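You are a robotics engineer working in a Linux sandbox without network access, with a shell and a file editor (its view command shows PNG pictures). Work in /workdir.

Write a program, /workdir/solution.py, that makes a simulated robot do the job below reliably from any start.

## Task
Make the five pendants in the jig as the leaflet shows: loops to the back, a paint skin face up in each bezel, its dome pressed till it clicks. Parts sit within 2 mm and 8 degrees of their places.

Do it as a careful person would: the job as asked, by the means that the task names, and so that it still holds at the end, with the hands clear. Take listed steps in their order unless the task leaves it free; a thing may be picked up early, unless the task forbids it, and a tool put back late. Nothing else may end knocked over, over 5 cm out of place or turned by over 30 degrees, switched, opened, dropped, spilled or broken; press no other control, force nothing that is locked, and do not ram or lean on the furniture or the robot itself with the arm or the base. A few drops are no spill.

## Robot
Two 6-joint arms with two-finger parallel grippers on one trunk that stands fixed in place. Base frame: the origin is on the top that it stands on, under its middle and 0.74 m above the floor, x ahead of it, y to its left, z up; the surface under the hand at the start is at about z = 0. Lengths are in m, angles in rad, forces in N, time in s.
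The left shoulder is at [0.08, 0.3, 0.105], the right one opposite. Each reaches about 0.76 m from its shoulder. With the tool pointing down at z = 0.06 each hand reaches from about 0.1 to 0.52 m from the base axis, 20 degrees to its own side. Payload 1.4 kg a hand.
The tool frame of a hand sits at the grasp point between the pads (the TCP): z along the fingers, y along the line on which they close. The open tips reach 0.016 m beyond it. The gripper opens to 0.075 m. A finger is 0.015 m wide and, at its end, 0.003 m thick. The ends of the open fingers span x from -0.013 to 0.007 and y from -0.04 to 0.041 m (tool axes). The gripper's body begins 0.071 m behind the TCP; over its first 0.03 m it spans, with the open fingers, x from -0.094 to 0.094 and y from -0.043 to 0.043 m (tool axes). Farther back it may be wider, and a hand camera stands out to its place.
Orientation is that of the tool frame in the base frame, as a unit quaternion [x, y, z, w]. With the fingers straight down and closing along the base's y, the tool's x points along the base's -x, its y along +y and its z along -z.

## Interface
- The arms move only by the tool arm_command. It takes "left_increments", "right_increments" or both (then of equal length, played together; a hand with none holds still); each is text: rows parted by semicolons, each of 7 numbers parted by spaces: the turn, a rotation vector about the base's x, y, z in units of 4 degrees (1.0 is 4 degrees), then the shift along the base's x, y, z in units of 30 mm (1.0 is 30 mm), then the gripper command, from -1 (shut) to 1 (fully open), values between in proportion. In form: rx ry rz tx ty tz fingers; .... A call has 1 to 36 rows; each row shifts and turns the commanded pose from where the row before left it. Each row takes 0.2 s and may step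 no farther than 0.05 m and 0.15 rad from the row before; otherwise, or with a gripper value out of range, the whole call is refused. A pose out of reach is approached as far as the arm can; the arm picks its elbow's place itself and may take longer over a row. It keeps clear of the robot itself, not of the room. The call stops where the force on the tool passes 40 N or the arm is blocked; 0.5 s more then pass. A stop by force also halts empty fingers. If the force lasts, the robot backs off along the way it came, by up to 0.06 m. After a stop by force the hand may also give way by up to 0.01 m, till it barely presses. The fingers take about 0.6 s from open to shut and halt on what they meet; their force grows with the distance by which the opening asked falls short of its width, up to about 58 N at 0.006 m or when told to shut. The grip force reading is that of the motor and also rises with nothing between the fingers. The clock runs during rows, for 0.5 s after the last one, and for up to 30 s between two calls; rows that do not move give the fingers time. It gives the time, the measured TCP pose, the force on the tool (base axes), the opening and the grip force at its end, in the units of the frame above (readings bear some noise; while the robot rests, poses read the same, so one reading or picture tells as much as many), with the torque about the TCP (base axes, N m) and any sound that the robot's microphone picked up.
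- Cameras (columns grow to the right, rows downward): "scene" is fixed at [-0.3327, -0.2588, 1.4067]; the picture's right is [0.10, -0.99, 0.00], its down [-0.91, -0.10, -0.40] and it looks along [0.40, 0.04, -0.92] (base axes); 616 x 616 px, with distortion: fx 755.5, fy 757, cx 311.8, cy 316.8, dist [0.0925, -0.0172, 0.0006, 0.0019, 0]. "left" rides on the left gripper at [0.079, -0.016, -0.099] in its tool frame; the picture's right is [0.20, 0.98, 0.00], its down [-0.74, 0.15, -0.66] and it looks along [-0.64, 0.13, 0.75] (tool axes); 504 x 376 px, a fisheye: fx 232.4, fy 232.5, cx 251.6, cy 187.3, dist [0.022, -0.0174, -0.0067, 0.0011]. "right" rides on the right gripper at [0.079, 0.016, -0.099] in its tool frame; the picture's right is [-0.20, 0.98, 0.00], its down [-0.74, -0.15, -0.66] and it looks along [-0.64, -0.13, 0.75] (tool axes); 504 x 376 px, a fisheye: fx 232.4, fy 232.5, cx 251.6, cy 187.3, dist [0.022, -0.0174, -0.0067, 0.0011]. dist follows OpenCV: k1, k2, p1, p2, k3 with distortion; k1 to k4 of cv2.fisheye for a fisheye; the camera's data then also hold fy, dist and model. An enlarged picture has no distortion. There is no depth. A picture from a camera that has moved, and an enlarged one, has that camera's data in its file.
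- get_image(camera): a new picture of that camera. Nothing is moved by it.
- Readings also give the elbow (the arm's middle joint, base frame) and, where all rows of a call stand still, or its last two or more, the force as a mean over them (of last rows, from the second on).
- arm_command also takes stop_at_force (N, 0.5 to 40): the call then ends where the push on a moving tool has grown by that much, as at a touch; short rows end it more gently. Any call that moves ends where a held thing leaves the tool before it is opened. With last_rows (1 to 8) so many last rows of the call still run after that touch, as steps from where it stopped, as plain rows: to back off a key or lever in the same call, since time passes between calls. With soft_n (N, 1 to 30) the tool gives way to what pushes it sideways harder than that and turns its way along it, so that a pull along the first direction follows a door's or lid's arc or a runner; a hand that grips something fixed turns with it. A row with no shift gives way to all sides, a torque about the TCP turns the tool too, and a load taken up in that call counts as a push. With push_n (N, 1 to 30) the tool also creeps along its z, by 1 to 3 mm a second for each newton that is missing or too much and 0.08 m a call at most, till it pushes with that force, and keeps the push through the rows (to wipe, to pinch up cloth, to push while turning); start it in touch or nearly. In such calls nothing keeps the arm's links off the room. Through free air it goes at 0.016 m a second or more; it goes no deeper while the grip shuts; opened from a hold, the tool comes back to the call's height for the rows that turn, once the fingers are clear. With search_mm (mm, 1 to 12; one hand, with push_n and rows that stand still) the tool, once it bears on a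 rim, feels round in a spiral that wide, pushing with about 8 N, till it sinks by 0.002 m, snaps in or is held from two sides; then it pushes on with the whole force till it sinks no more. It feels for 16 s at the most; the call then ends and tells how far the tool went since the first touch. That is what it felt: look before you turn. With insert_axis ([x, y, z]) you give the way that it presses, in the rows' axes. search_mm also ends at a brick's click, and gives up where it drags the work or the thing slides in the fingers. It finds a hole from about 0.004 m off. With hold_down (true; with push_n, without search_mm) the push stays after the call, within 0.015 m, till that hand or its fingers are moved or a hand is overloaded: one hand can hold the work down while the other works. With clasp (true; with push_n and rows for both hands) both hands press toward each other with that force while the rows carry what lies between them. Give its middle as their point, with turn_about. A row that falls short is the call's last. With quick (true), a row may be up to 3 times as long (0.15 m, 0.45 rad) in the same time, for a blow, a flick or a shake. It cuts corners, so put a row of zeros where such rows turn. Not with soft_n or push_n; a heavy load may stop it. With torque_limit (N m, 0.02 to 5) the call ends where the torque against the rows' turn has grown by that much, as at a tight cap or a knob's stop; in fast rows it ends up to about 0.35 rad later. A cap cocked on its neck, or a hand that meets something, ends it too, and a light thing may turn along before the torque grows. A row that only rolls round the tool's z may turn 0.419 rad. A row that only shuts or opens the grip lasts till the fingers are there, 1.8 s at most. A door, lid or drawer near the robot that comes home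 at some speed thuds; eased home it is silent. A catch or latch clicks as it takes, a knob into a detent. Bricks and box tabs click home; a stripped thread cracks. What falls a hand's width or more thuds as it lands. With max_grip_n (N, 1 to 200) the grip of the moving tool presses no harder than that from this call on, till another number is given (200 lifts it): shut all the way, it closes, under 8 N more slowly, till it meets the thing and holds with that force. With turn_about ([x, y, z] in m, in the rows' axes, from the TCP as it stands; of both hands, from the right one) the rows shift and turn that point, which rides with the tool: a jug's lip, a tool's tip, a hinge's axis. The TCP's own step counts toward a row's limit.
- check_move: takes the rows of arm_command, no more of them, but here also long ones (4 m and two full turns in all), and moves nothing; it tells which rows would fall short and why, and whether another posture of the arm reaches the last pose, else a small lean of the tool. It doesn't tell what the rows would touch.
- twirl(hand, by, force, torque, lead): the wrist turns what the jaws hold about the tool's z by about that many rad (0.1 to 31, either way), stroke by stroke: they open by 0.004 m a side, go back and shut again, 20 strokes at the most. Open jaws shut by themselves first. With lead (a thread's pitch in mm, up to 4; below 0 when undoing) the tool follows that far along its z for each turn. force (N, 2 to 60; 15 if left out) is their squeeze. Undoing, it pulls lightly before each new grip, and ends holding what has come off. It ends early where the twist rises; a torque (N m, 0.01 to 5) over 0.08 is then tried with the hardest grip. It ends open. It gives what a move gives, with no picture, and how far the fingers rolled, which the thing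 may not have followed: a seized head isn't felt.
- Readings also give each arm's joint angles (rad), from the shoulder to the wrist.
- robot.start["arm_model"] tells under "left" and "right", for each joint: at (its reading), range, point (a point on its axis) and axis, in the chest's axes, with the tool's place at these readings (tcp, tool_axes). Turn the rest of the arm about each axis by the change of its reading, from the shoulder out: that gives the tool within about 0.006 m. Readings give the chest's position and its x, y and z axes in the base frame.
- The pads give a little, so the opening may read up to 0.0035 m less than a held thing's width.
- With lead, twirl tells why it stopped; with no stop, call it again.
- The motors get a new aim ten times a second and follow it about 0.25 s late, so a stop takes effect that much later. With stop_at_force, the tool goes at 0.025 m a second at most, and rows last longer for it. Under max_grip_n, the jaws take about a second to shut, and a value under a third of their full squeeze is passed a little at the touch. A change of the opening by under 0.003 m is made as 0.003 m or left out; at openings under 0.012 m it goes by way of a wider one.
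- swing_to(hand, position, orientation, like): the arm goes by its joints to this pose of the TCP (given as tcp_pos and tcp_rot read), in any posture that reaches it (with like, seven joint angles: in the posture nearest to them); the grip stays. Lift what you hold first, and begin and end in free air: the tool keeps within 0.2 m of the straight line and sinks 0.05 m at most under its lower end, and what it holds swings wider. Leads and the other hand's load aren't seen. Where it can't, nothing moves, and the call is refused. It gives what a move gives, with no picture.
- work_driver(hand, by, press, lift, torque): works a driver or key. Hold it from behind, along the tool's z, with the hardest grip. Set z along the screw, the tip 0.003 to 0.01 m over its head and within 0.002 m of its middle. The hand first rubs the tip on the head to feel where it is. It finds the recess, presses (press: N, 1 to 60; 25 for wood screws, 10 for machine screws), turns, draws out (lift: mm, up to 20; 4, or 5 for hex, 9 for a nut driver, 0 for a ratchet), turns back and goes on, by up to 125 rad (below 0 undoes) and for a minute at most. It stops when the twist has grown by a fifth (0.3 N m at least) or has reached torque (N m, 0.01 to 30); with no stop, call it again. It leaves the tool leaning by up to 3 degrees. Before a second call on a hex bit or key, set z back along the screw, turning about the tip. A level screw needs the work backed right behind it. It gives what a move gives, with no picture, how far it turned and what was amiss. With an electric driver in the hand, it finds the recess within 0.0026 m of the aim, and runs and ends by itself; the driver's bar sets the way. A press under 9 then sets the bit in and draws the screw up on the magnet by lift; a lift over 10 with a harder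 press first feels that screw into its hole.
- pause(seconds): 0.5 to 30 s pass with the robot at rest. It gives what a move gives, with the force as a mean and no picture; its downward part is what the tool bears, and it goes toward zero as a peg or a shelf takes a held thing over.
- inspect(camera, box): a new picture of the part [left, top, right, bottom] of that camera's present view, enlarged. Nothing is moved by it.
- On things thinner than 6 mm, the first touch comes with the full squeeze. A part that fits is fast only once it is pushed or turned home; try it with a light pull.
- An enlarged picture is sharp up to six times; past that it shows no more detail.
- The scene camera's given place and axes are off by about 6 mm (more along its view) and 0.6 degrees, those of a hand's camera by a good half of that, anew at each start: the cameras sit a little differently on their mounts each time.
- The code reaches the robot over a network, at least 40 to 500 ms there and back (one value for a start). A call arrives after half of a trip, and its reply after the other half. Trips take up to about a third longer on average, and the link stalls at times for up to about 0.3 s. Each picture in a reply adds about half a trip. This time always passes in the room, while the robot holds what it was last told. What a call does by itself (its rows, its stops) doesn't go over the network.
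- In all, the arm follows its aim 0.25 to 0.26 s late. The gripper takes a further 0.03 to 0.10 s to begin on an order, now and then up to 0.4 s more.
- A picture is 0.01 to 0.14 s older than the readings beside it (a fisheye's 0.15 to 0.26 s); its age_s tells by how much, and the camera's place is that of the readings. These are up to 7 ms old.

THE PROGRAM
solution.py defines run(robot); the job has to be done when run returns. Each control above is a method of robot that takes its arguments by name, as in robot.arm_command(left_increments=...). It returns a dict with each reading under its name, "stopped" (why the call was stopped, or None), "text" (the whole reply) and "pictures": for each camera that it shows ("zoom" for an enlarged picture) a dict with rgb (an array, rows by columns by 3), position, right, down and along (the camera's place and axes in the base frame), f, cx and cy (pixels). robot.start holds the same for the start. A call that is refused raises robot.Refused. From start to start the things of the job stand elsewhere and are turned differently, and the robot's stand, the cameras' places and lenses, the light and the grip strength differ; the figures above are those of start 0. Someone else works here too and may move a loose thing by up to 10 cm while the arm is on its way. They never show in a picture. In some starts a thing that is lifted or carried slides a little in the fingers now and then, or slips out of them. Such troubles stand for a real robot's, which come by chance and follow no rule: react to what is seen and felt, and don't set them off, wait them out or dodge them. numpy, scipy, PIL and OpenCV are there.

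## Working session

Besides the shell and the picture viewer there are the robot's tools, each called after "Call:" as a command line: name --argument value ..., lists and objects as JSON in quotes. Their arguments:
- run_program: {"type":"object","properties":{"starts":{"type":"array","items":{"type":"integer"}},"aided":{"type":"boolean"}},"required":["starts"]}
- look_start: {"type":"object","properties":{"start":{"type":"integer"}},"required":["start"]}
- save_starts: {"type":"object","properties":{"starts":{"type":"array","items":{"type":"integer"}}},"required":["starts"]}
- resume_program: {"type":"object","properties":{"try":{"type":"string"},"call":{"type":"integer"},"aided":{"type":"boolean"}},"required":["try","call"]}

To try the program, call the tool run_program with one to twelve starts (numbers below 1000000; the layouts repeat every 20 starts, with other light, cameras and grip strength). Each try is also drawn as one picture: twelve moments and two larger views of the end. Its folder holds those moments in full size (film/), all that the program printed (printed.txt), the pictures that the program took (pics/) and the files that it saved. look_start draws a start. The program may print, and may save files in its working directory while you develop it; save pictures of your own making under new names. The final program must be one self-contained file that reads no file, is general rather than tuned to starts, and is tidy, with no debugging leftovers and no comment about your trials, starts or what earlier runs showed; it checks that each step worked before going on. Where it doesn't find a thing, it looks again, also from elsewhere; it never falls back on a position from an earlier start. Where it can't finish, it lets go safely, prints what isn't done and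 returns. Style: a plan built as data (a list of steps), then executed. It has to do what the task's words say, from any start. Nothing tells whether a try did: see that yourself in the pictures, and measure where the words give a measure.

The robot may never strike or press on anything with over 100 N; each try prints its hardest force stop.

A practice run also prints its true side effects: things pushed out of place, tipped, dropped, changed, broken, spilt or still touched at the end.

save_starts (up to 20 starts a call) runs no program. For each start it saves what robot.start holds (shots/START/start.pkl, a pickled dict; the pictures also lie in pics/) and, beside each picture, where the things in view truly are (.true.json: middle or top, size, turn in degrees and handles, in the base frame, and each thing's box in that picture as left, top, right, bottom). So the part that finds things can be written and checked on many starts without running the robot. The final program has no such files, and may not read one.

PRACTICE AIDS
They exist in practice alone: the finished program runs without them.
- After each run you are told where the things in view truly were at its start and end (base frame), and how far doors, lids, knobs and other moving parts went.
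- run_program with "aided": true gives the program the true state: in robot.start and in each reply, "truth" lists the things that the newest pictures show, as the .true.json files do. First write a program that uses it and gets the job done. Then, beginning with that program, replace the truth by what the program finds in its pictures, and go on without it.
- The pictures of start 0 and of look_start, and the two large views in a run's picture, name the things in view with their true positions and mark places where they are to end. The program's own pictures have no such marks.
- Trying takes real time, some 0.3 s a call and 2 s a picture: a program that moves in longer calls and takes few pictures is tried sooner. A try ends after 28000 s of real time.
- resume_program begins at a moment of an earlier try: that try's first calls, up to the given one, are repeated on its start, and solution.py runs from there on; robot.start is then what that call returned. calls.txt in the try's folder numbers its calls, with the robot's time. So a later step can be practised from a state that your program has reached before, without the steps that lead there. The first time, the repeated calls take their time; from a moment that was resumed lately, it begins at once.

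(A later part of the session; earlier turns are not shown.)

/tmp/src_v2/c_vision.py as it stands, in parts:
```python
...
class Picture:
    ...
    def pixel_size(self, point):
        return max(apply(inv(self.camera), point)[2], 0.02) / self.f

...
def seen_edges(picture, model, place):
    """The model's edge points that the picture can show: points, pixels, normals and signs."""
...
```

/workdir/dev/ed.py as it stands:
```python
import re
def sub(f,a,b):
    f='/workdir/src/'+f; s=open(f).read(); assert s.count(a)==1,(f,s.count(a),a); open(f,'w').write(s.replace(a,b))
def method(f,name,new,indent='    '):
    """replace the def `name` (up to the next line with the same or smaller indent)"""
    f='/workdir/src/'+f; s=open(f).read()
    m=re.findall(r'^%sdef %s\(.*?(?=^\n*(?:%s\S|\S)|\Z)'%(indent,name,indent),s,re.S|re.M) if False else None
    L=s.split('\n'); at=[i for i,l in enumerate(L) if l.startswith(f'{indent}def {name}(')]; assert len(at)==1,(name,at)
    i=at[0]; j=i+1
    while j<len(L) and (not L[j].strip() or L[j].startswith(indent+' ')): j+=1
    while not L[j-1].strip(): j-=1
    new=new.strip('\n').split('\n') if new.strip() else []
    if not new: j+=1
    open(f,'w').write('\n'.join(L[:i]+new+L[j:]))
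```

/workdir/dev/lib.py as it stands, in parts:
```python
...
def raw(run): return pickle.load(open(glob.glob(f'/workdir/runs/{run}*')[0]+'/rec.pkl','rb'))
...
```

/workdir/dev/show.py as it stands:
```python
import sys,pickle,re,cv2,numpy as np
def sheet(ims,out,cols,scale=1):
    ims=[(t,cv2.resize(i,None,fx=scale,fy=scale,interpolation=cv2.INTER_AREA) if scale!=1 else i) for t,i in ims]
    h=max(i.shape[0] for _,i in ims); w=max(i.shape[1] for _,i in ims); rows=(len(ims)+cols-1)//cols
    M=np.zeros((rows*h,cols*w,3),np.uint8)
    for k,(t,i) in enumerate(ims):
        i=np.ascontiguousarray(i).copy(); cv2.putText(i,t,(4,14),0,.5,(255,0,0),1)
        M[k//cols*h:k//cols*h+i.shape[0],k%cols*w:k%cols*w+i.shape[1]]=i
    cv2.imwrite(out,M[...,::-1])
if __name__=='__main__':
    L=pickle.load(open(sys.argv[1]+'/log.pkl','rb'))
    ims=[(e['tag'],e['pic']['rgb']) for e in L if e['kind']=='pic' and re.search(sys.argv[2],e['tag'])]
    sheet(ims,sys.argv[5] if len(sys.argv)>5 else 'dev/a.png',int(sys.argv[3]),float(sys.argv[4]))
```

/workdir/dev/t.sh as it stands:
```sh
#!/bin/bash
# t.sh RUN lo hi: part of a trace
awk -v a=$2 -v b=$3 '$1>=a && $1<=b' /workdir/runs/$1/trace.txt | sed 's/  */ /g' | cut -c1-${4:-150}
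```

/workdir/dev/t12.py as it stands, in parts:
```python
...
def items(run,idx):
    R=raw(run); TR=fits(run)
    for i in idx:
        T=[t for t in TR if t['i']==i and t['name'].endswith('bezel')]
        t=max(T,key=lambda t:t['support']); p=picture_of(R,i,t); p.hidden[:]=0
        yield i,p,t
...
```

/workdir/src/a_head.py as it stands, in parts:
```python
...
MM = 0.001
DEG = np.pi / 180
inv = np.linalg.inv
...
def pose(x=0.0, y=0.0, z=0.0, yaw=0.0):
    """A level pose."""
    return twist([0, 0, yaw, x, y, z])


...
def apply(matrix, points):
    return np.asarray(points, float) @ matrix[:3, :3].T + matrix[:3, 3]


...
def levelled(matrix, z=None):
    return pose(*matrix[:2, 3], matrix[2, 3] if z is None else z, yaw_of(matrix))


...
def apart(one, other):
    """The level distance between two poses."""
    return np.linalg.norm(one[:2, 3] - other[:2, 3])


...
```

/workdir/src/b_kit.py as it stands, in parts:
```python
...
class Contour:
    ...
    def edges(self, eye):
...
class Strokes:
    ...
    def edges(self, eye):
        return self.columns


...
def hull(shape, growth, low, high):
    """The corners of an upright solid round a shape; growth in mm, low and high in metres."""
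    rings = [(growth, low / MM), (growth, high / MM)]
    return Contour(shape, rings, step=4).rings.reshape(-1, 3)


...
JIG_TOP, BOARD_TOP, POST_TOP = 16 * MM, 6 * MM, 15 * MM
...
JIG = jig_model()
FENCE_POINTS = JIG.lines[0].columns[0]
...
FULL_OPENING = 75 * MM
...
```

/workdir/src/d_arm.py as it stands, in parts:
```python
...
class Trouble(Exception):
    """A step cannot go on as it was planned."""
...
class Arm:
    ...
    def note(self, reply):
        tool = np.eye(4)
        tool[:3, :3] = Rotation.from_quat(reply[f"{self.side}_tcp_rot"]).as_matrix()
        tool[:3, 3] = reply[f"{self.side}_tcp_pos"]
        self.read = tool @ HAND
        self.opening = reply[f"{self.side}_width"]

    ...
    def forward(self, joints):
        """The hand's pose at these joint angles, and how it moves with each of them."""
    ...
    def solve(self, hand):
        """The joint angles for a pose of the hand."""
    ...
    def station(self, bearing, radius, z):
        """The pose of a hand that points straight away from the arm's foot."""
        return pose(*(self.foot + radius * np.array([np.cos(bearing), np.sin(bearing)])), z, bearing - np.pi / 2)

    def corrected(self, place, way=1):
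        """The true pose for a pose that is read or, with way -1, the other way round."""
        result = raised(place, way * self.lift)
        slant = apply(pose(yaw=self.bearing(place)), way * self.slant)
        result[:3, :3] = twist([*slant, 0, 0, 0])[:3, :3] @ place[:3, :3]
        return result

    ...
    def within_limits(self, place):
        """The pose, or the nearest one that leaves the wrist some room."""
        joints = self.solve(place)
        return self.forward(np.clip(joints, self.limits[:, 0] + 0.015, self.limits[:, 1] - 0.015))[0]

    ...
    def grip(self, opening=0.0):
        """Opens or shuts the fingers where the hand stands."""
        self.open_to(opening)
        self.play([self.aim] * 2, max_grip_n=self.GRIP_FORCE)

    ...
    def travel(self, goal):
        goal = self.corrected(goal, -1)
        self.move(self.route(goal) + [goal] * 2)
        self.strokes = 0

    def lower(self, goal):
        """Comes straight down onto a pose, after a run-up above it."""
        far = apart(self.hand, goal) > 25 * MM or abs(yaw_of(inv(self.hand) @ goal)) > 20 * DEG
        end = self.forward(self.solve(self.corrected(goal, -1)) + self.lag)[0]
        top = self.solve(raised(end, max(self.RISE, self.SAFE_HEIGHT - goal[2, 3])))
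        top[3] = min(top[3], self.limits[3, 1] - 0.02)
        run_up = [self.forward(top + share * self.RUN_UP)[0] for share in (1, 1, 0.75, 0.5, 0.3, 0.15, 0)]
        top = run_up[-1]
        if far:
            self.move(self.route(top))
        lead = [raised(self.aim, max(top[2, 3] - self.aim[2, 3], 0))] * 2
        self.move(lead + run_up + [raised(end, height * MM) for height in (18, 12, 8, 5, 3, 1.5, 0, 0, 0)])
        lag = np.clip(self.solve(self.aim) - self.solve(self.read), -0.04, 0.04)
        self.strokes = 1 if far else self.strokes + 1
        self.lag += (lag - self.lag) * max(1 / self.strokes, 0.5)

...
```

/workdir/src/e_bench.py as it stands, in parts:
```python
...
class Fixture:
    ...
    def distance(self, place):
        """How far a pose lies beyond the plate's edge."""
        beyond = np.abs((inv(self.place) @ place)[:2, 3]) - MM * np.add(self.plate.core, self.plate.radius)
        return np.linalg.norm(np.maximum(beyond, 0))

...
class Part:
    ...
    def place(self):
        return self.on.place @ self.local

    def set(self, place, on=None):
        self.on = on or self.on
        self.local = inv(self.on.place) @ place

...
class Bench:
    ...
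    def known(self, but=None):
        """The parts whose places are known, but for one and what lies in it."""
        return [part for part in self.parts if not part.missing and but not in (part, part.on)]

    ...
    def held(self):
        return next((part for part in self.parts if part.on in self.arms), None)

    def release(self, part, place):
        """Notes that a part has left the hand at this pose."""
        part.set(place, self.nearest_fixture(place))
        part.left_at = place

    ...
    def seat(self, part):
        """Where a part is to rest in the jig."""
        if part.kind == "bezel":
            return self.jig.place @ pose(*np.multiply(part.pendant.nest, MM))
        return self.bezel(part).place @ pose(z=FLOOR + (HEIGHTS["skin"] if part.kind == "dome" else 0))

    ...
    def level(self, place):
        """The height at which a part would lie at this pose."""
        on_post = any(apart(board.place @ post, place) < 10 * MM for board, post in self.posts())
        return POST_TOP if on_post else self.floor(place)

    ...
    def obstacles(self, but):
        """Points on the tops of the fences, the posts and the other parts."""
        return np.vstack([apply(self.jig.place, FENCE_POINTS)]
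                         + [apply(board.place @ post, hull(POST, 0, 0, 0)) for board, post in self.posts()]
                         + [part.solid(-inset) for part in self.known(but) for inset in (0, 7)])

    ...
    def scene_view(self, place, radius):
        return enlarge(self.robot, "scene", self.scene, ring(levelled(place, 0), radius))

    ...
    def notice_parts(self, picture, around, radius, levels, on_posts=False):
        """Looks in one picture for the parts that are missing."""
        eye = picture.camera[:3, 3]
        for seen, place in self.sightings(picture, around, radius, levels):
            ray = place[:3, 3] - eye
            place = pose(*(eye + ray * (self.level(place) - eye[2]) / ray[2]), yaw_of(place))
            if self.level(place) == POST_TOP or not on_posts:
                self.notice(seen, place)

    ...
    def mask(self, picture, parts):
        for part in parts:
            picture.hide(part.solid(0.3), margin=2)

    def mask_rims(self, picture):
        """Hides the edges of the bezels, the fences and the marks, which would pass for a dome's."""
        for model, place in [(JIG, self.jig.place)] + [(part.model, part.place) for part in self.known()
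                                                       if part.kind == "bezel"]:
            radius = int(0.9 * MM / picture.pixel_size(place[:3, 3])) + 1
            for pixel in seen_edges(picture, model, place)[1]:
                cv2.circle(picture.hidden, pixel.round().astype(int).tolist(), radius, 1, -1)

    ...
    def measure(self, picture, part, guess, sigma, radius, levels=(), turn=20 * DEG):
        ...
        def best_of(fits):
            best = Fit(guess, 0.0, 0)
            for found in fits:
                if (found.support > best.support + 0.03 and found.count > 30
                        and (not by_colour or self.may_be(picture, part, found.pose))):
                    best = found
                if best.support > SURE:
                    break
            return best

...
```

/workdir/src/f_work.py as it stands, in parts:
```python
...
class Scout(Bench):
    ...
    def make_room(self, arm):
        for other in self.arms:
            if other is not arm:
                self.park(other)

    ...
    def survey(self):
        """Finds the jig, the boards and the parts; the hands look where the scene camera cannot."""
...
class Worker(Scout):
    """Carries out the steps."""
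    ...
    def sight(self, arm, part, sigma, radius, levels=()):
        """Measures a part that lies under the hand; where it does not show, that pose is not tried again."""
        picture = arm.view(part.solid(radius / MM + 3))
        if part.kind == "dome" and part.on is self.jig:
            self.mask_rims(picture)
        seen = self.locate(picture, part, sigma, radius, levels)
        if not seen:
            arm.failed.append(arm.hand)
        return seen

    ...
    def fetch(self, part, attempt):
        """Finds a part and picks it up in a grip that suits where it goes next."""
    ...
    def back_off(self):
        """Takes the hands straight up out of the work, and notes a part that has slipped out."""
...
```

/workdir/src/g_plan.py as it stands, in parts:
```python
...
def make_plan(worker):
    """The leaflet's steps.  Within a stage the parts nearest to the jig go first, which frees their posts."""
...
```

```bash
cd /workdir; dev/t.sh 024_start9 110 228 | grep -v "locate\|fit " | cut -c1-130 | awk 'NR<32 || NR>58'; cd dev;  OMP_NUM_THREADS=1 python3 v.py 024_start9 110,129,157 3 0.85
```

```text
110 noticed gold square bezel [ 239. -154. 0.] -80 notice_parts
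110 choose gold square bezel right turn 0 lean 0 spare 3.5 tips 5.0 cost 2.0 spin 0 POST
110 == approach gold square bezel
112 lower r [ 239.2 -154.2 46. ] [ 0.2 0.1 -0.1 | 0.41 0.21 -1.74] lag [-1 12 2 -3 7 -5]
114 choose gold square bezel right turn 0 lean 0 spare 7.0 tips 5.9 cost 0.0 spin 0 seat
114 == approach gold square bezel
115 lower r [ 244.6 -159. 46. ] [ -0.1 0.2 -0.2 | -0.05 0.29 1.35] lag [ 0 12 4 -6 9 -5]
117 == pick gold square bezel 
118 lower r [ 244.3 -159.2 12.2] [ -0.1 -0.2 -0.1 | 0.25 -0.64 -0.31] lag [ 0 12 4 -6 8 -6]
119 within [ 0.1 -0.3 -0.1 | 1.12 -0.76 0.02] True
120 lower r [ 244.3 -158.3 4.5] [ -0.0 -0.1 0.1 | -0.51 -0.26 3.98] lag [ -1 15 9 -15 8 -7]
121 within [ -0.0 0.1 0.2 | -0.60 -0.50 3.39] False
122 lower r [ 244.5 -158.3 5.1] [ -0.0 0.1 0.0 | -0.27 -0.37 3.40] lag [ -2 18 12 -21 9 -7]
123 within [ 0.1 0.0 -0.1 | -0.41 -0.44 3.47] False
124 lower r [ 244.6 -158.5 5. ] [ 0.2 0.3 -0.2 | -0.22 0.77 3.07] lag [ -1 22 15 -25 10 -7]
125 within [ 0.2 0.2 -0.1 | -0.01 0.65 3.27] False
126 lower r [ 244.7 -158.2 4.8] [ -0.1 -0.1 0.2 | 0.23 -0.17 3.59] lag [ -1 24 20 -33 9 -6]
127 within [ -0.1 -0.1 0.2 | 0.24 -0.09 3.54] False
128 lower r [ 244.6 -158.2 4.9] [ -0.1 0.1 -0.0 | -0.80 0.63 3.23] lag [ -1 25 26 -36 11 -6]
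129 within [ -0.0 0.2 -0.0 | -0.93 0.30 3.11] False
130 lower r [ 245. -158.3 5. ] [ -0.2 0.3 -0.1 | 0.21 -1.43 2.92] lag [ 1 29 27 -38 13 -6]
131 within [ -0.3 0.2 -0.2 | 0.35 -1.42 3.18] False
132 lower r [ 244.9 -158.2 4.7] [ -0.8 -0.1 0.0 | -0.05 -1.86 3.50] lag [ 1 29 33 -39 16 -5]
133 within [ -0.8 -0.0 0.1 | 0.00 -1.88 3.23] False
134 lower r [ 244.9 -158.1 5. ] [ -0.5 -0.5 -0.0 | 1.67 -3.25 3.33] lag [ 0 32 35 -40 13 -6]
135 within [ -0.6 -0.5 -0.0 | 1.66 -3.14 3.51] False
136 lower r [ 244.9 -158.1 4.8] [ -1.0 -0.1 -0.1 | 1.21 -4.89 3.12] lag [ 1 36 35 -40 16 -6]
137 within [ -0.9 -0.1 -0.2 | 1.29 -4.98 3.42] False
137 PRINT To seat the gold square bezel: the right hand does not settle where it should.
138 choose gold square bezel right turn 0 lean 0 spare 7.0 tips 6.1 cost 0.0 spin 0 seat
138 == approach gold square bezel
168 choose copper oval bezel right turn 0 lean 0 spare 7.0 tips 4.5 cost 0.0 spin 0 seat
168 == approach copper oval bezel
170 lower r [163.8 94.9 46. ] [ -0.0 -1.1 0.0 | -1.13 0.40 -16.29] lag [ -3 7 17 -12 9 -8]
173 == pick copper oval bezel 
174 lower r [174.8 84.9 25.9] [ 0.1 -0.0 -0.1 | 0.43 -0.04 0.52] lag [ -3 9 15 -12 8 -9]
175 within [ 0.2 -0.2 0.1 | 0.76 0.70 0.59] True
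176 lower r [174. 85. 17.1] [ -0.0 -0.1 -0.2 | 0.68 -0.79 -0.48] lag [ -4 11 11 -10 8 -11]
177 within [ -0.1 -0.2 -0.2 | 0.78 -1.02 -0.30] False
178 lower r [174.2 85.2 17. ] [ 0.0 0.2 -0.2 | 0.07 -0.53 -2.01] lag [ -4 13 4 -3 8 -13]
179 within [ -0.0 0.1 -0.1 | -0.02 -0.56 -1.81] False
180 lower r [174.2 85.1 16.8] [ -0.1 0.0 0.2 | 0.01 -0.17 0.29] lag [ -3 12 5 -4 9 -11]
181 within [ -0.1 0.0 0.1 | 0.21 0.06 0.13] True
182 play {'max_grip_n': 15} w 34.4 F [0.8, 1.5, 2.9] z 16.8 
184 == put copper oval bezel
186 lower r [ 227.9 -286.7 45.2] [ -0.4 -0.1 0.2 | 0.28 -0.72 -0.17] lag [-3 7 7 -8 9 -8]
189 lower r [ 228.6 -281.8 31.2] [ -0.1 -0.0 -0.2 | 0.58 0.14 -1.26] lag [-1 5 6 -6 9 -8]
190 within [ -0.2 0.3 -0.0 | 1.08 -0.41 -1.20] True
191 lower r [ 229.2 -281.3 22.2] [ -0.1 0.1 0.1 | -0.75 0.02 0.93] lag [-2 5 8 -9 10 -8]
192 within [ -0.1 0.1 0.2 | -0.89 0.07 0.70] False
193 lower r [ 229.1 -281.4 22.2] [ 0.2 0.2 -0.3 | 0.57 0.46 0.69] lag [ 0 7 8 -9 11 -8]
194 within [ 0.2 0.1 -0.4 | 0.56 0.63 0.94] False
195 lower r [ 229. -281.5 22.2] [ 0.3 0.1 0.2 | -0.12 -0.13 0.03] lag [ 0 10 6 -7 12 -6]
196 within [ 0.3 0.1 0.1 | -0.08 -0.26 0.12] True
197 play {'max_grip_n': 15} w 46.3 F [0.4, -0.4, 0.3] z 21.5 
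198 == is_seated right copper oval bezel 
199 -> True [ 0.0 0.0 -0.1 | -0.05 -0.74 0.00]
199 choose gold square bezel right turn 45 lean -18 spare 7.0 tips 5.0 cost 4.2 spin 0 POST
199 == approach gold square bezel
201 lower r [ 257.4 -165. 46. ] [ -0.1 0.2 -0.1 | -0.23 0.13 -0.02] lag [ 1 6 9 -10 14 -7]
203 choose gold square bezel right turn 0 lean 0 spare 7.0 tips 4.5 cost 0.0 spin 0 seat
203 == approach gold square bezel
205 lower r [ 242.7 -160.7 46. ] [ 0.2 -0.2 -0.1 | 0.03 -0.14 -0.09] lag [ -1 8 7 -9 10 -12]
207 == pick gold square bezel 
208 lower r [ 244.1 -158.1 11.4] [ 0.2 0.3 0.0 | -0.48 0.63 0.06] lag [ -1 10 6 -6 12 -11]
209 within [ 0.1 0.3 -0.1 | -0.98 0.02 0.65] True
210 lower r [ 244.8 -158.4 4.1] [ -0.1 -0.1 0.1 | -0.37 -0.97 2.75] lag [ -3 12 9 -13 11 -12]
211 within [ -0.1 -0.1 0.0 | -0.28 -0.78 2.62] False
212 lower r [ 244.6 -158.4 4.2] [ 0.0 -0.1 0.0 | 0.26 -0.15 2.41] lag [ -3 15 12 -18 10 -12]
213 within [ 0.0 -0.1 0.2 | 0.31 -0.13 2.49] False
214 lower r [ 244.6 -158.3 4.2] [ -0.1 -0.1 -0.1 | 0.14 0.08 2.49] lag [ -3 16 16 -24 9 -12]
215 within [ -0.1 -0.2 -0.2 | 0.31 0.14 2.48] False
216 lower r [ 244.5 -158.2 4.2] [ -0.1 0.1 0.2 | -0.04 -0.30 2.58] lag [ -3 18 19 -30 10 -11]
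217 within [ -0.1 0.1 0.3 | -0.49 -0.71 2.49] False
218 lower r [ 245. -158.5 4.3] [ -0.2 0.1 0.0 | -0.38 -0.15 2.49] lag [ -2 19 23 -35 12 -10]
219 within [ -0.1 0.1 0.0 | 0.14 0.10 2.58] False
220 lower r [ 244.6 -158.1 4.2] [ 0.4 -0.1 0.0 | 1.07 -0.14 2.67] lag [ -2 25 22 -37 9 -10]
221 within [ 0.3 -0.2 -0.1 | 0.99 -0.29 2.51] True
222 play {'max_grip_n': 15} w 37.2 F [-0.6, -1.2, 8.3] z 6.0 
224 == put gold square bezel
226 lower r [ 292.9 -328.1 48.7] [ -0.1 0.1 0.1 | 0.94 0.96 -8.89] lag [ 1 9 3 -5 11 -6]
```

View /workdir/dev/a.png

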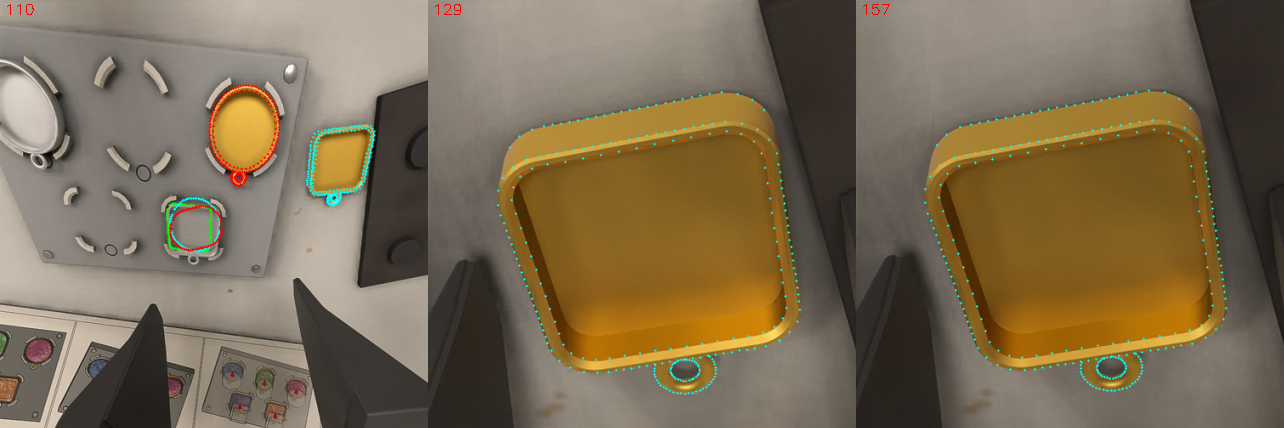

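```bash
cd /workdir; mkdir -p keep/024; cp src/*.py keep/024/; cat dev/build.py dev/rec.py; cat > dev/x7.py <<'E'

def run_(robot):
    w=Worker(robot); w.survey(); plan=make_plan(w)
    rng=np.random.default_rng(int(abs(robot.start['left_tcp_pos'][0]*1e4+robot.start['right_tcp_pos'][1]*1e7)))
    parts=[s.part for s in plan if s.action=='seat'][::-1]
    for part in parts:
        try:
            w.fetch(part,0); arm=part.on
            goal=w.seat(part)@pose(yaw=w.carry.spin)@inv(part.local)
            if w.carry.post is not None: goal=w.carry.fixture.place@w.carry.post@pose(yaw=w.carry.spin)@inv(part.local)
            route=[arm.within_limits(p) for p in arm.route(arm.corrected(goal,-1))]; k=int(rng.integers(1,len(route)-1)); route=route[:k+3]
            key,text=list(arm.rows(route).items())[0]; rows=text.split('; '); g=2*(arm.opening+4*MM)/FULL_OPENING-1
            rows=[r if i<k else ' '.join(r.split()[:6]+['%.4f'%g]) for i,r in enumerate(rows)]
            reply=robot.arm_command(**{key:'; '.join(rows)}); arm.note(reply); arm.aim=arm.read if reply['stopped'] else route[-1]; arm.fingers=g
            w.release(part,part.place); part.missing=True
        except (Trouble,robot.Refused) as t:
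            w.back_off()
            if w.held(): w.held().on.grip(0.06); p=w.held(); w.release(p,p.place); p.missing=True
    for arm in w.arms:
        w.make_room(arm); w.away.add(arm); arm.travel(arm.station(-arm.inward*80*DEG,0.25,0.14)); w.away.remove(arm)
    for f in w.fixtures: w.scene_view(f.place,0.2)
    for arm in w.arms: arm.travel(arm.station(arm.inward*20*DEG,0.25,0.14)); arm.travel(arm.station(0,0.22,0.12))
    w.scene_view(w.jig.place,0.2)
run=run_
E
```

```text
import sys,glob
src=''.join(open(f).read() for f in sorted(glob.glob('/workdir/src/*.py')))
if sys.argv[1:]==['final']: out=src
else:
    for f in sys.argv[1:]: src+='\n'+open(f).read()
    out=src+'\n_SOURCE=%r\n'%src+open('/workdir/dev/trace.py').read()+open('/workdir/dev/rec.py').read()
compile(out,'solution','exec'); open('/workdir/solution.py','w').write(out); print(len(src.splitlines()),'lines')

# ---- dev recorder
import pickle as _pickle, traceback as _tb, builtins as _bi
class _Rec:
    def __init__(s,robot):
        s._r=robot; s.start=robot.start; s.Refused=robot.Refused; s.log=[]
    def __getattr__(s,n):
        f=getattr(s._r,n)
        def call(**k):
            try: r=f(**k)
            except Exception as e: s.log.append((n,k,e.__class__.__name__+str(e))); raise
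            q=dict(r); q['pictures']={c:{a:(b if a!='rgb' else cv2.imencode('.png',np.ascontiguousarray(b),[16,1])[1]) for a,b in p.items()} for c,p in r.get('pictures',{}).items()}
            s.log.append((n,k,q)); return r
        return call
_run=run
def run(robot):
    rec=_Rec(robot); lines=[]; shown=[]
    def say(*a): lines.append(' '.join(map(str,(len(rec.log)-1,*a))))
    def pr(t):
        say('PRINT',t)
        if len(shown)<8 or t.startswith('Not done'): shown.append(t); _bi.print(t[:100])
    globals()['print']=pr
    TR,_=_instrument(globals(),lambda:len(rec.log)-1,say)
    try: _run(rec)
    except Exception: _bi.print(_tb.format_exc()[-900:]); say('Error',_tb.format_exc())
    finally:
        _pickle.dump(dict(start=dict(robot.start),log=rec.log,source=_SOURCE),open('rec.pkl','wb'))
        open('trace.txt','w').write('\n'.join(lines)+'\n'); _pickle.dump(TR,open('fits.pkl','wb'))
```

```bash
cd /workdir; python3 dev/build.py dev/x7.py
```

```text
1804 lines
```

Call:
run_program --starts '[4,7,15]'

```text
start 4: the program ran to its end; ended at 464 s after 234 calls; force stops 0; side effects: none; picture: runs/025_start4/film.png
truly, at the start (base frame, m): round bezel middle [0.173, -0.118, 0.02], turned -87.0 degrees; round paint skin middle [0.287, -0.5, 0.016], turned -126.0 degrees; oval bezel middle [0.193, 0.09, 0.02], turned -101.0 degrees; oval paint skin middle [0.256, 0.014, 0.016], turned -100.0 degrees; round bezel middle [0.247, -0.126, 0.02], turned -91.0 degrees; round paint skin middle [0.263, 0.084, 0.016], turned -95.0 degrees; square bezel middle [0.18, -0.049, 0.02], turned -88.0 degrees; square paint skin middle [0.257, -0.563, 0.016], turned -111.0 degrees; square bezel middle [0.186, 0.02, 0.02], turned -107.0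 degrees; square paint skin middle [0.25, -0.056, 0.016], turned -85.0 degrees; round glass dome middle [0.19, -0.531, 0.021], turned -124.0 degrees; oval glass dome middle [0.227, -0.626, 0.021], turned -120.0 degrees; round glass dome middle [0.13, -0.658, 0.021], turned -116.0 degrees; square glass dome middle [0.22, -0.468, 0.021], turned -112.0 degrees; square glass dome middle [0.16, -0.595, 0.021], turned -108.0 degrees; leaflet middle [0.523, -0.254, 0.133], turned -85.0 degrees
truly, at the end (base frame, m): round bezel middle [0.173, -0.115, 0.02], turned -90.0 degrees; round paint skin middle [0.172, -0.163, 0.001], turned -99.0 degrees; oval bezel middle [0.176, -0.17, 0.007], turned -49.0 degrees; oval paint skin middle [0.257, 0.046, 0.012], turned 94.0 degrees; round bezel middle [0.249, -0.126, 0.02], turned -120.0 degrees; round paint skin middle [0.252, 0.053, 0.009], turned -109.0 degrees; square bezel middle [0.222, -0.163, 0.009], turned -86.0 degrees; square paint skin middle [0.211, -0.24, 0.021], turned -77.0 degrees; square bezel middle [0.271, -0.17, 0.013], turned -24.0 degrees; square paint skin middle [0.249, -0.052, 0.016], turned -84.0 degrees; round glass dome middle [0.188, -0.529, 0.021], turned -124.0 degrees; oval glass dome middle [0.164, -0.497, 0.011], turned -20.0 degrees; round glass dome middle [0.097, -0.624, 0.01], turned -18.0 degrees; square glass dome middle [0.22, -0.412, 0.006], turned -113.0 degrees; square glass dome middle [0.162, -0.592, 0.021], turned -108.0 degrees; leaflet middle [0.523, -0.254, 0.133], turned -85.0 degrees
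Traceback (most recent call last):
  File "solution.py", line 1892, in run
    try: _run(rec)
         ~~~~^^^^^
  File "solution.py", line 1800, in run_
    w.make_room(arm); w.away.add(arm); arm.travel(arm.station(-arm.inward*80*DEG,0.25,0.14)); w.away.remove(arm)
                                       ~~~~~~~~~~^^^^^^^^^^^^^^^^^^^^^^^^^^^^^^^^^^^^^^^^^^^
  File "solution.py", line 704, in travel
    self.move(self.route(goal) + [goal] * 2)
    ~~~~~~~~~^^^^^^^^^^^^^^^^^^^^^^^^^^^^^^^
  File "solution.py", line 684, in move
    raise Trouble(f"the {self.side} arm was halted: {self.halted}")
<run_path>.Trouble: the left arm was halted: stopped in row 17 (left hand): the arm was blocked; the commanded pose is now the measured one

start 7: the program ran to its end; ended at 495 s after 242 calls; force stops 0; side effects: none; picture: runs/025_start7/film.png
truly, at the start (base frame, m): round bezel middle [0.193, -0.091, 0.02], turned -68.0 degrees; round paint skin middle [0.277, -0.469, 0.016], turned -116.0 degrees; oval bezel middle [0.143, 0.112, 0.02], turned -82.0 degrees; oval paint skin middle [0.227, 0.061, 0.016], turned -81.0 degrees; round bezel middle [0.265, -0.073, 0.02], turned -72.0 degrees; round paint skin middle [0.21, 0.129, 0.016], turned -76.0 degrees; square bezel middle [0.176, -0.023, 0.02], turned -69.0 degrees; square paint skin middle [0.258, -0.536, 0.016], turned -101.0 degrees; square bezel middle [0.16, 0.044, 0.02], turned -88.0 degrees; square paint skin middle [0.244, -0.006, 0.016], turned -66.0 degrees; round glass dome middle [0.187, -0.516, 0.021], turned -114.0 degrees; oval glass dome middle [0.239, -0.604, 0.021], turned -110.0 degrees; round glass dome middle [0.149, -0.651, 0.021], turned -106.0 degrees; square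 glass dome middle [0.206, -0.449, 0.021], turned -102.0 degrees; square glass dome middle [0.168, -0.583, 0.021], turned -98.0 degrees; leaflet middle [0.492, -0.397, 0.133], turned -94.0 degrees
truly, at the end (base frame, m): round bezel middle [0.205, -0.121, 0.012], turned -64.0 degrees; round paint skin middle [0.185, -0.144, 0.001], turned -102.0 degrees; oval bezel middle [0.167, 0.009, 0.013], turned -80.0 degrees; oval paint skin middle [0.226, 0.064, 0.016], turned -81.0 degrees; round bezel middle [0.269, -0.08, 0.02], turned -71.0 degrees; round paint skin middle [0.253, -0.05, 0.018], turned -113.0 degrees; square bezel middle [0.179, -0.03, 0.02], turned -88.0 degrees; square paint skin middle [0.165, -0.064, 0.017], turned -89.0 degrees; square bezel middle [0.159, 0.045, 0.02], turned -84.0 degrees; square paint skin middle [0.208, 0.022, 0.009], turned -73.0 degrees; round glass dome middle [0.265, -0.119, 0.01], turned -109.0 degrees; oval glass dome middle [0.24, -0.397, 0.006], turned 144.0 degrees; round glass dome middle [0.166, -0.441, 0.012], turned -129.0 degrees; square glass dome middle [0.147, -0.096, 0.011], turned -91.0 degrees; square glass dome middle [0.166, -0.581, 0.021], turned -98.0 degrees; leaflet middle [0.492, -0.397, 0.133], turned -94.0 degrees
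Traceback (most recent call last):
  File "solution.py", line 1892, in run
    try: _run(rec)
         ~~~~^^^^^
  File "solution.py", line 1800, in run_
    w.make_room(arm); w.away.add(arm); arm.travel(arm.station(-arm.inward*80*DEG,0.25,0.14)); w.away.remove(arm)
                                       ~~~~~~~~~~^^^^^^^^^^^^^^^^^^^^^^^^^^^^^^^^^^^^^^^^^^^
  File "solution.py", line 704, in travel
    self.move(self.route(goal) + [goal] * 2)
    ~~~~~~~~~^^^^^^^^^^^^^^^^^^^^^^^^^^^^^^^
  File "solution.py", line 684, in move
    raise Trouble(f"the {self.side} arm was halted: {self.halted}")
<run_path>.Trouble: the left arm was halted: stopped in row 17 (left hand): the arm was blocked; the commanded pose is now the measured one

start 15: the program ran to its end; ended at 572 s after 666 calls; force stops 0; side effects: none; picture: runs/025_start15/film.png
truly, at the start (base frame, m): round bezel middle [0.178, 0.129, 0.02], turned -84.0 degrees; round paint skin middle [0.266, -0.259, 0.016], turned -109.0 degrees; oval bezel middle [0.185, 0.338, 0.02], turned -98.0 degrees; oval paint skin middle [0.253, 0.266, 0.016], turned -97.0 degrees; round bezel middle [0.252, 0.126, 0.02], turned -88.0 degrees; round paint skin middle [0.255, 0.336, 0.016], turned -92.0 degrees; square bezel middle [0.18, 0.199, 0.02], turned -85.0 degrees; square paint skin middle [0.255, -0.328, 0.016], turned -94.0 degrees; square bezel middle [0.183, 0.268, 0.02], turned -104.0 degrees; square paint skin middle [0.25, 0.196, 0.016], turned -82.0 degrees; round glass dome middle [0.182, -0.317, 0.021], turned -107.0 degrees; oval glass dome middle [0.244, -0.397, 0.021], turned -103.0 degrees; round glass dome middle [0.16, -0.455, 0.021], turned -99.0 degrees; square glass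 dome middle [0.193, -0.248, 0.021], turned -95.0 degrees; square glass dome middle [0.171, -0.386, 0.021], turned -91.0 degrees; bezel board middle [0.214, 0.233, 0.008], turned -92.0 degrees
truly, at the end (base frame, m): round bezel middle [0.215, 0.056, 0.005], turned -88.0 degrees; round paint skin middle [0.243, -0.164, 0.022], turned -81.0 degrees; oval bezel middle [0.182, 0.339, 0.02], turned -99.0 degrees; oval paint skin middle [0.247, 0.278, 0.016], turned -97.0 degrees; round bezel middle [0.256, -0.041, 0.026], turned -84.0 degrees; round paint skin middle [0.243, 0.232, 0.009], turned -88.0 degrees; square bezel middle [0.289, -0.001, 0.021], turned -90.0 degrees; square paint skin middle [0.251, -0.328, 0.016], turned -94.0 degrees; square bezel middle [0.183, 0.268, 0.02], turned -104.0 degrees; square paint skin middle [0.247, 0.198, 0.016], turned -82.0 degrees; round glass dome middle [0.179, -0.316, 0.021], turned -107.0 degrees; oval glass dome middle [0.244, -0.397, 0.021], turned -103.0 degrees; round glass dome middle [0.159, -0.453, 0.021], turned -99.0 degrees; square glass dome middle [0.193, -0.248, 0.021], turned -95.0 degrees; square glass dome middle [0.171, -0.386, 0.021], turned -91.0 degrees; bezel board middle [0.214, 0.233, 0.008], turned -92.0 degrees
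```

```bash
cd /workdir; ls runs/025_start4/film; tail -3 runs/025_start4/calls.txt | cut -c1-200; grep blocked runs/025_start[47]/trace.txt | cut -c1-250; cd dev; python3 - <<'E'
from lib import *
ims=[]
for r in ('025_start4','025_start7'):
    R=raw(r); rep=R['log'][-1][2]; print(rep['left_tcp_pos'],rep['left_joint angles'],rep['left_elbow'], rep['text'][-300:])
ims=[(r,cv2.imread(sorted(glob.glob(f'../runs/{r}/film/*'))[-1])[...,::-1].copy()) for r in ('025_start4','025_start7','025_start15')]
ims+=[(r,cv2.imread(sorted(glob.glob(f'../runs/{r}/film/*'))[-2])[...,::-1].copy()) for r in ('025_start4','025_start7','025_start15')]
sheet(ims,'a.png',3,.9)
E
```

```text
00_0s.png
01_25s.png
02_46s.png
03_79s.png
04_100s.png
05_135s.png
06_164s.png
07_210s.png
08_253s.png
09_316s.png
10_379s.png
11_464s.png
232 455.8 s arm_command
233 460.3 s arm_command
234 464.2 s arm_command
runs/025_start4/trace.txt:233 play {} w 74.9 F [0.6, -0.4, -0.1] z 141.2 stopped in row 17 (left hand): the arm was blocked; the commanded pose the left forearm leant on something, up to 30 N | stops so far: 1
runs/025_start4/trace.txt:<run_path>.Trouble: the left arm was halted: stopped in row 17 (left hand): the arm was blocked; the commanded pose is now the measured one
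runs/025_start7/trace.txt:241 play {} w 74.9 F [-0.3, -1.3, -0.7] z 133.4 stopped in row 17 (left hand): the arm was blocked; the commanded pose the left forearm leant on something, up to 13 N | stops so far: 1
runs/025_start7/trace.txt:<run_path>.Trouble: the left arm was halted: stopped in row 17 (left hand): the arm was blocked; the commanded pose is now the measured one
[0.1444, 0.4675, 0.1599] [-1.115, -0.08, 0.0, 1.782, 1.517, 1.555, -0.014] [0.0589, 0.2991, 0.3682]  tool's z of: [1.571, -1.745]
the left forearm leant on something, up to 30 N
chest position: [0.0001, 0.0003, 0.1052]
chest axes: [[1.0, 0.0001, 0.0], [-0.0001, 1.0, 0.0], [0.0, 0.0, 1.0]]
stops so far: 1
stopped in row 17 (left hand): the arm was blocked; the commanded pose is now the measured one
[0.1423, 0.4873, 0.1524] [-1.18, -0.099, 0.0, 1.808, 1.417, 1.518, -0.08] [0.058, 0.2939, 0.3679] about the tool's z of: [2.094, -2.269]
the left forearm leant on something, up to 13 N
chest position: [-0.0, 0.0001, 0.1048]
chest axes: [[1.0, 0.0, 0.0], [0.0, 1.0, 0.0], [0.0, 0.0, 1.0]]
stops so far: 1
stopped in row 17 (left hand): the arm was blocked; the commanded pose is now the measured one
```

View /workdir/dev/a.png

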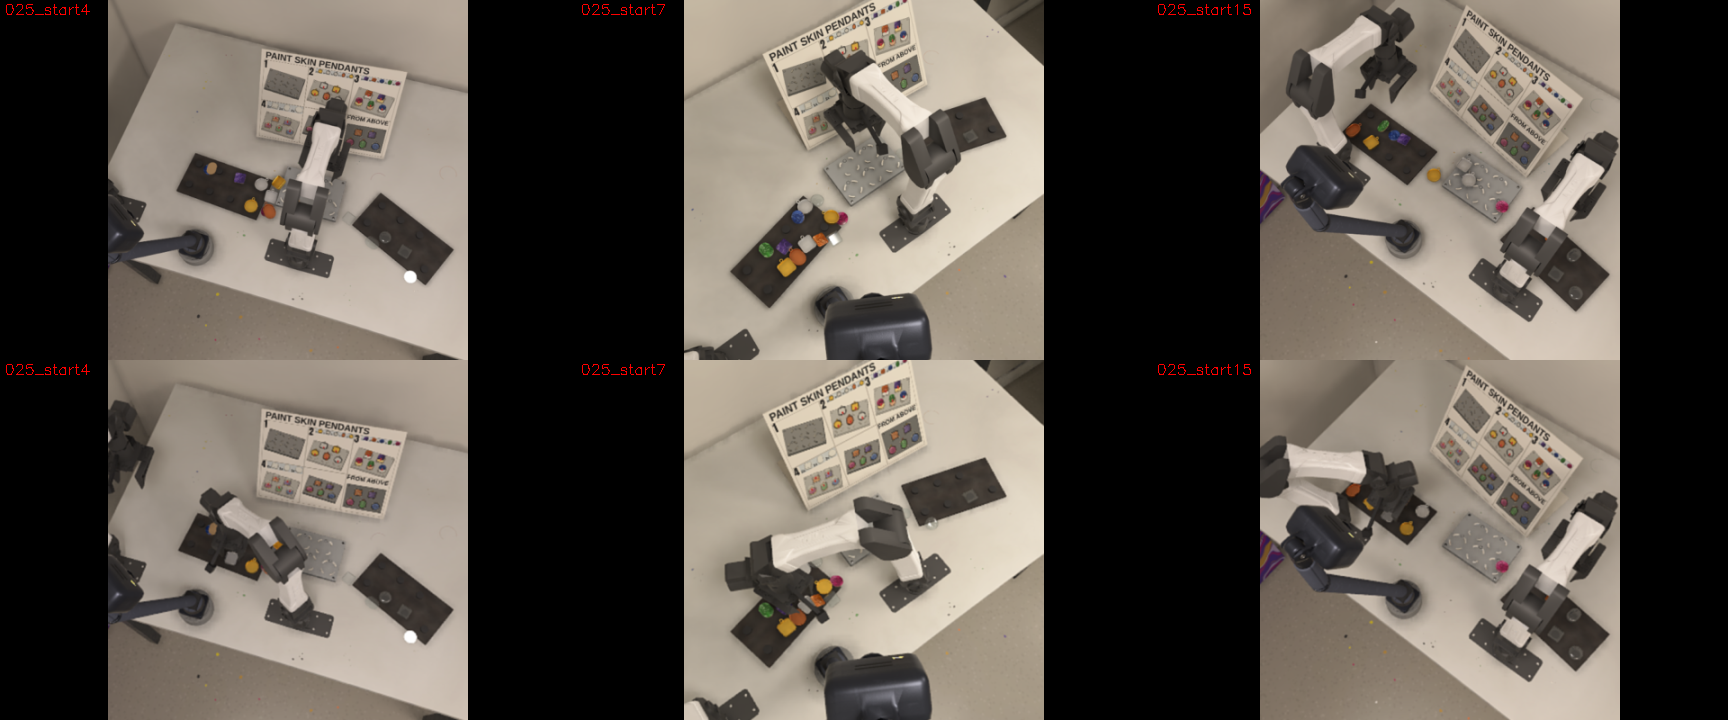

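```bash
cd /workdir; dev/t.sh 024_start9 107 124 | grep  "locate\|fit " | cut -c1-130;  dev/t.sh 024_start9 199 213 | grep  "locate\|fit " | cut -c1-130; python3 - <<'E'
import re,glob,numpy as np
L=[]
for f in glob.glob('/workdir/runs/02[234]*/trace.txt'):
    if '024_start9' in f or '023_start17' in f or '024_start4' in f: continue
    L+=[list(map(int,m.split())) for m in re.findall(r'lag \[(.*?)\]',open(f).read())]
L=np.abs(L); print(len(L),np.percentile(L,[50,99,100],axis=0))
E
cd dev; OMP_NUM_THREADS=1 python3 v.py 024_start9 113,116,121,211 4 0.8 raw
```

```text
109 fit JIG_AND_PLATE 0.89/768 x1 [ -0.5 0.2 0.3 | 2.24 -1.68 -1.03] register
113 fit BOARD 1.00/94 x1 [ 0.6 0.0 -0.2 | -8.54 -5.52 0.18] register
114 locate sq-bezel True 0.96/246 x2 [ -0.0 -0.1 1.4 | 13.29 12.20 -0.86] sight tilt 0 z -0.9
116 fit BOARD 1.00/91 x1 [ 0.0 0.0 0.1 | -0.25 -0.67 -0.51] register
117 locate sq-bezel True 0.96/246 x1 [ 0.3 0.6 0.3 | 0.11 0.20 -0.16] sight tilt 1 z -1.0
119 locate sq-bezel True 0.92/247 x1 [ -0.2 0.2 -0.1 | -0.89 0.10 -0.34] sight tilt 1 z -1.3
121 locate sq-bezel True 0.90/247 x1 [ -0.0 -0.2 -0.1 | 0.12 0.24 0.59] sight tilt 0 z -0.8
123 locate sq-bezel True 0.91/247 x1 [ -0.1 0.0 0.1 | 0.14 0.06 -0.08] sight tilt 0 z -0.8
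199 fit JIG 0.94/139 [ -0.0 -0.1 0.0 | 0.10 -0.70 0.67] view_nest
199 locate ov-bezel True 0.90/231 x1 [ -0.2 -0.1 -0.1 | -0.05 -0.74 -0.37] is_seated tilt 0 z 15.6
202 fit JIG_AND_PLATE 0.78/354 x39 [ -1.2 0.9 0.2 | 12.28 2.41 -9.64] register
203 locate sq-bezel True 0.85/267 x2 [ -0.2 0.2 -0.9 | -7.31 -13.57 2.05] sight tilt 1 z 0.1
206 fit BOARD 1.00/77 x1 [ 1.2 -0.9 -0.4 | -10.65 -7.91 6.48] register
207 locate sq-bezel True 0.95/246 x2 [ 0.4 -0.1 0.8 | 7.85 13.26 -1.98] sight tilt 1 z -2.0
209 locate sq-bezel True 0.92/247 x1 [ 0.1 0.0 0.2 | 0.49 0.62 -0.60] sight tilt 1 z -2.6
211 locate sq-bezel True 0.89/247 x1 [ -0.0 -0.1 0.1 | -0.08 -0.19 0.14] sight tilt 1 z -2.4
213 locate sq-bezel True 0.92/247 x1 [ 0.0 0.0 -0.1 | -0.05 -0.02 -0.07] sight tilt 1 z -2.5
1349 [[ 4.    8.    6.    8.    6.    5.  ]
 [14.   19.52 26.   23.52 17.   17.  ]
 [20.   26.   37.   33.   24.   23.  ]]
```

View /workdir/dev/a.png

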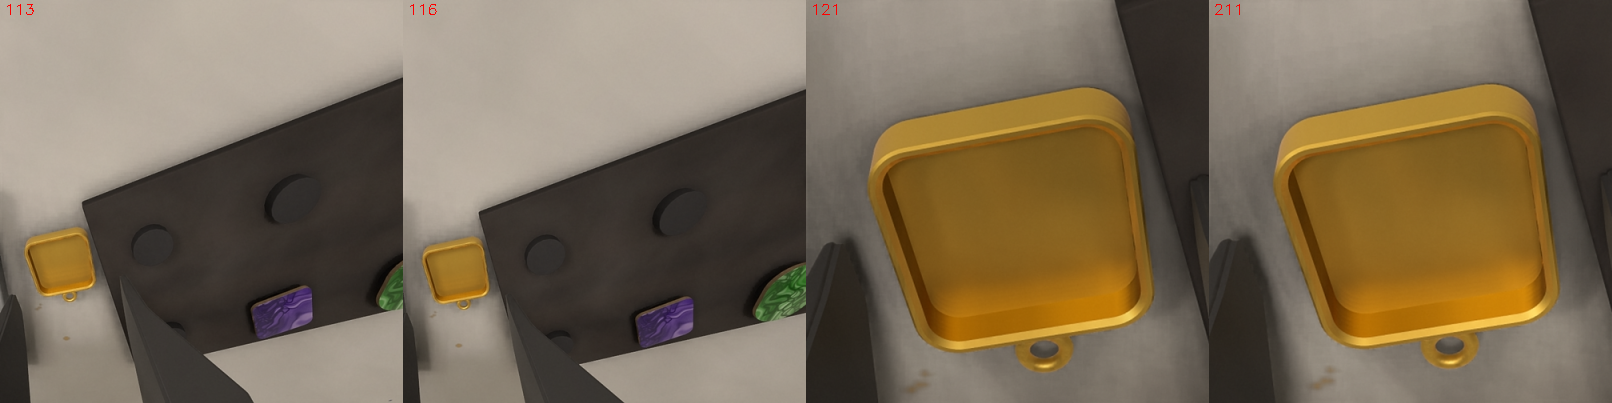

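```bash
cd /workdir/dev; cat > e.py <<'E'
from ed import *
sub('e_bench.py','''        """Points on the tops of the fences, the posts and the other parts."""
        return np.vstack([apply(self.jig.place, FENCE_POINTS)]
''','''        """Points on the edges of the plates and on the tops of the fences, the posts and the other parts."""
        return np.vstack([apply(self.jig.place, FENCE_POINTS)]
                         + [apply(levelled(fixture.place, fixture.top), hull(fixture.plate, 0, 0, 0))
                            for fixture in self.fixtures]
''')
sub('e_bench.py','''            if self.level(place) == POST_TOP or not on_posts:
''','''            if ((self.level(place) == POST_TOP or not on_posts)
                    and all(apart(other.place, place) > 20 * MM for other in self.known())):
''')
sub('e_bench.py','''        self.mask_rims(picture)
        self.mask(picture, [other for other in self.known()
                            if other.kind == "dome" or self.jig.distance(other.place) > 0])
''','''        self.mask_others(picture, part)
''')
method('e_bench.py','mask_rims','''
    def mask_others(self, picture, part):
        """Hides what would pass for a stray part: other parts, but of those it may lie on only the edges."""
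        others = self.known(part)
        self.mask(picture, [other for other in others if other.kind == "dome" or self.jig.distance(other.place) > 0])
        bezels = [(other.model, other.place) for other in others if other.kind == "bezel"]
        for model, place in [(JIG, self.jig.place), *bezels]:
            radius = int(0.9 * MM / picture.pixel_size(place[:3, 3])) + 1
            for pixel in seen_edges(picture, model, place)[1]:
                cv2.circle(picture.hidden, pixel.round().astype(int).tolist(), radius, 1, -1)
''')
sub('f_work.py','''part.on is self.jig:
            self.mask_rims(picture)''','''part.on is self.jig:
            self.mask_others(picture, part)''')
sub('f_work.py','''            self.mask_rims(picture)''','''            self.mask_others(picture, part)''')
sub('e_bench.py','found.count > 30\n','found.support * found.count > 34\n')
sub('d_arm.py','''        end = self.forward(self.solve(self.corrected(goal, -1)) + self.lag)[0]
''','''        if far:
            self.lag = np.clip(self.lag, -0.015, 0.015)
        end = self.forward(self.solve(self.corrected(goal, -1)) + self.lag)[0]
''')
E
python3 e.py; cd ..; cat runs/02[234]*/trace.txt | grep "locate.*True" | grep -v notice_stray | awk '{split($5,a,"/"); e=a[1]*a[2]; print int(e),$3,$5,$(NF-4)}' | sort -n | awk '$2!="ov-dome"' | head -12;  for r in 022_start5 022_start10 022_start15 023_start1 023_start16 023_start19 024_start7 024_start9 024_start17; do cat runs/$r/trace.txt; done | grep "locate ov-dome True" | awk '{split($5,a,"/"); e=a[1]*a[2]; print int(e),$3,$5,$(NF-4)}' | sort -n | head -4
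cat > dev/x8.py <<'E'

_put=Worker.put
def _bad_put(s,part):
    s.dropped=getattr(s,'dropped',set()); robot=s.robot
    rng=np.random.default_rng(int(abs(robot.start['left_tcp_pos'][0]*1e4+robot.start['right_tcp_pos'][1]*1e7))+s.parts.index(part))
    if part not in s.dropped and rng.random()<DROP:
        s.dropped.add(part); arm=part.on
        goal=(s.seat(part) if s.carry.post is None else s.carry.fixture.place@s.carry.post)@pose(yaw=s.carry.spin)@inv(part.local)
        route=arm.route(arm.corrected(goal,-1)); route=[arm.within_limits(p) for p in route+route[-1:]*2]; k=int(rng.integers(min(3,len(route)-3),len(route)-2)); route=route[:k+3]
        key,text=list(arm.rows(route).items())[0]; rows=text.split('; '); g=2*(arm.opening+4*MM)/FULL_OPENING-1
        rows=[r if i<k else ' '.join(r.split()[:6]+['%.4f'%g]) for i,r in enumerate(rows)]
        reply=robot.arm_command(**{key:'; '.join(rows)}); arm.note(reply); arm.aim=arm.read if reply['stopped'] else route[-1]; arm.grip()
        raise Trouble('DROPPED at %d/%d'%(k,len(route)))
    _put(s,part)
Worker.put=_bad_put
DROP=0.35
E
python3 dev/build.py
```

```text
56 ro-dome 0.71/80 sight
56 ro-dome 0.78/72 pick
56 sq-dome 0.95/59 pick
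57 sq-dome 0.92/63 pick
57 sq-dome 0.97/59 pick
58 ro-dome 0.64/92 sight
58 sq-dome 0.89/66 pick
58 sq-dome 0.95/62 pick
58 sq-dome 0.95/62 pick
58 sq-dome 0.95/62 pick
58 sq-dome 0.97/60 pick
59 ro-dome 0.65/92 pick
61 ov-dome 0.94/65 pick
62 ov-dome 0.95/66 pick
64 ov-dome 0.98/66 pick
65 ov-dome 0.97/68 pick
1784 lines
```

```bash
cd /workdir; sed -i 's/found.count > 34$/found.count > 40/' src/e_bench.py; python3 dev/build.py
```

```text
1784 lines
```

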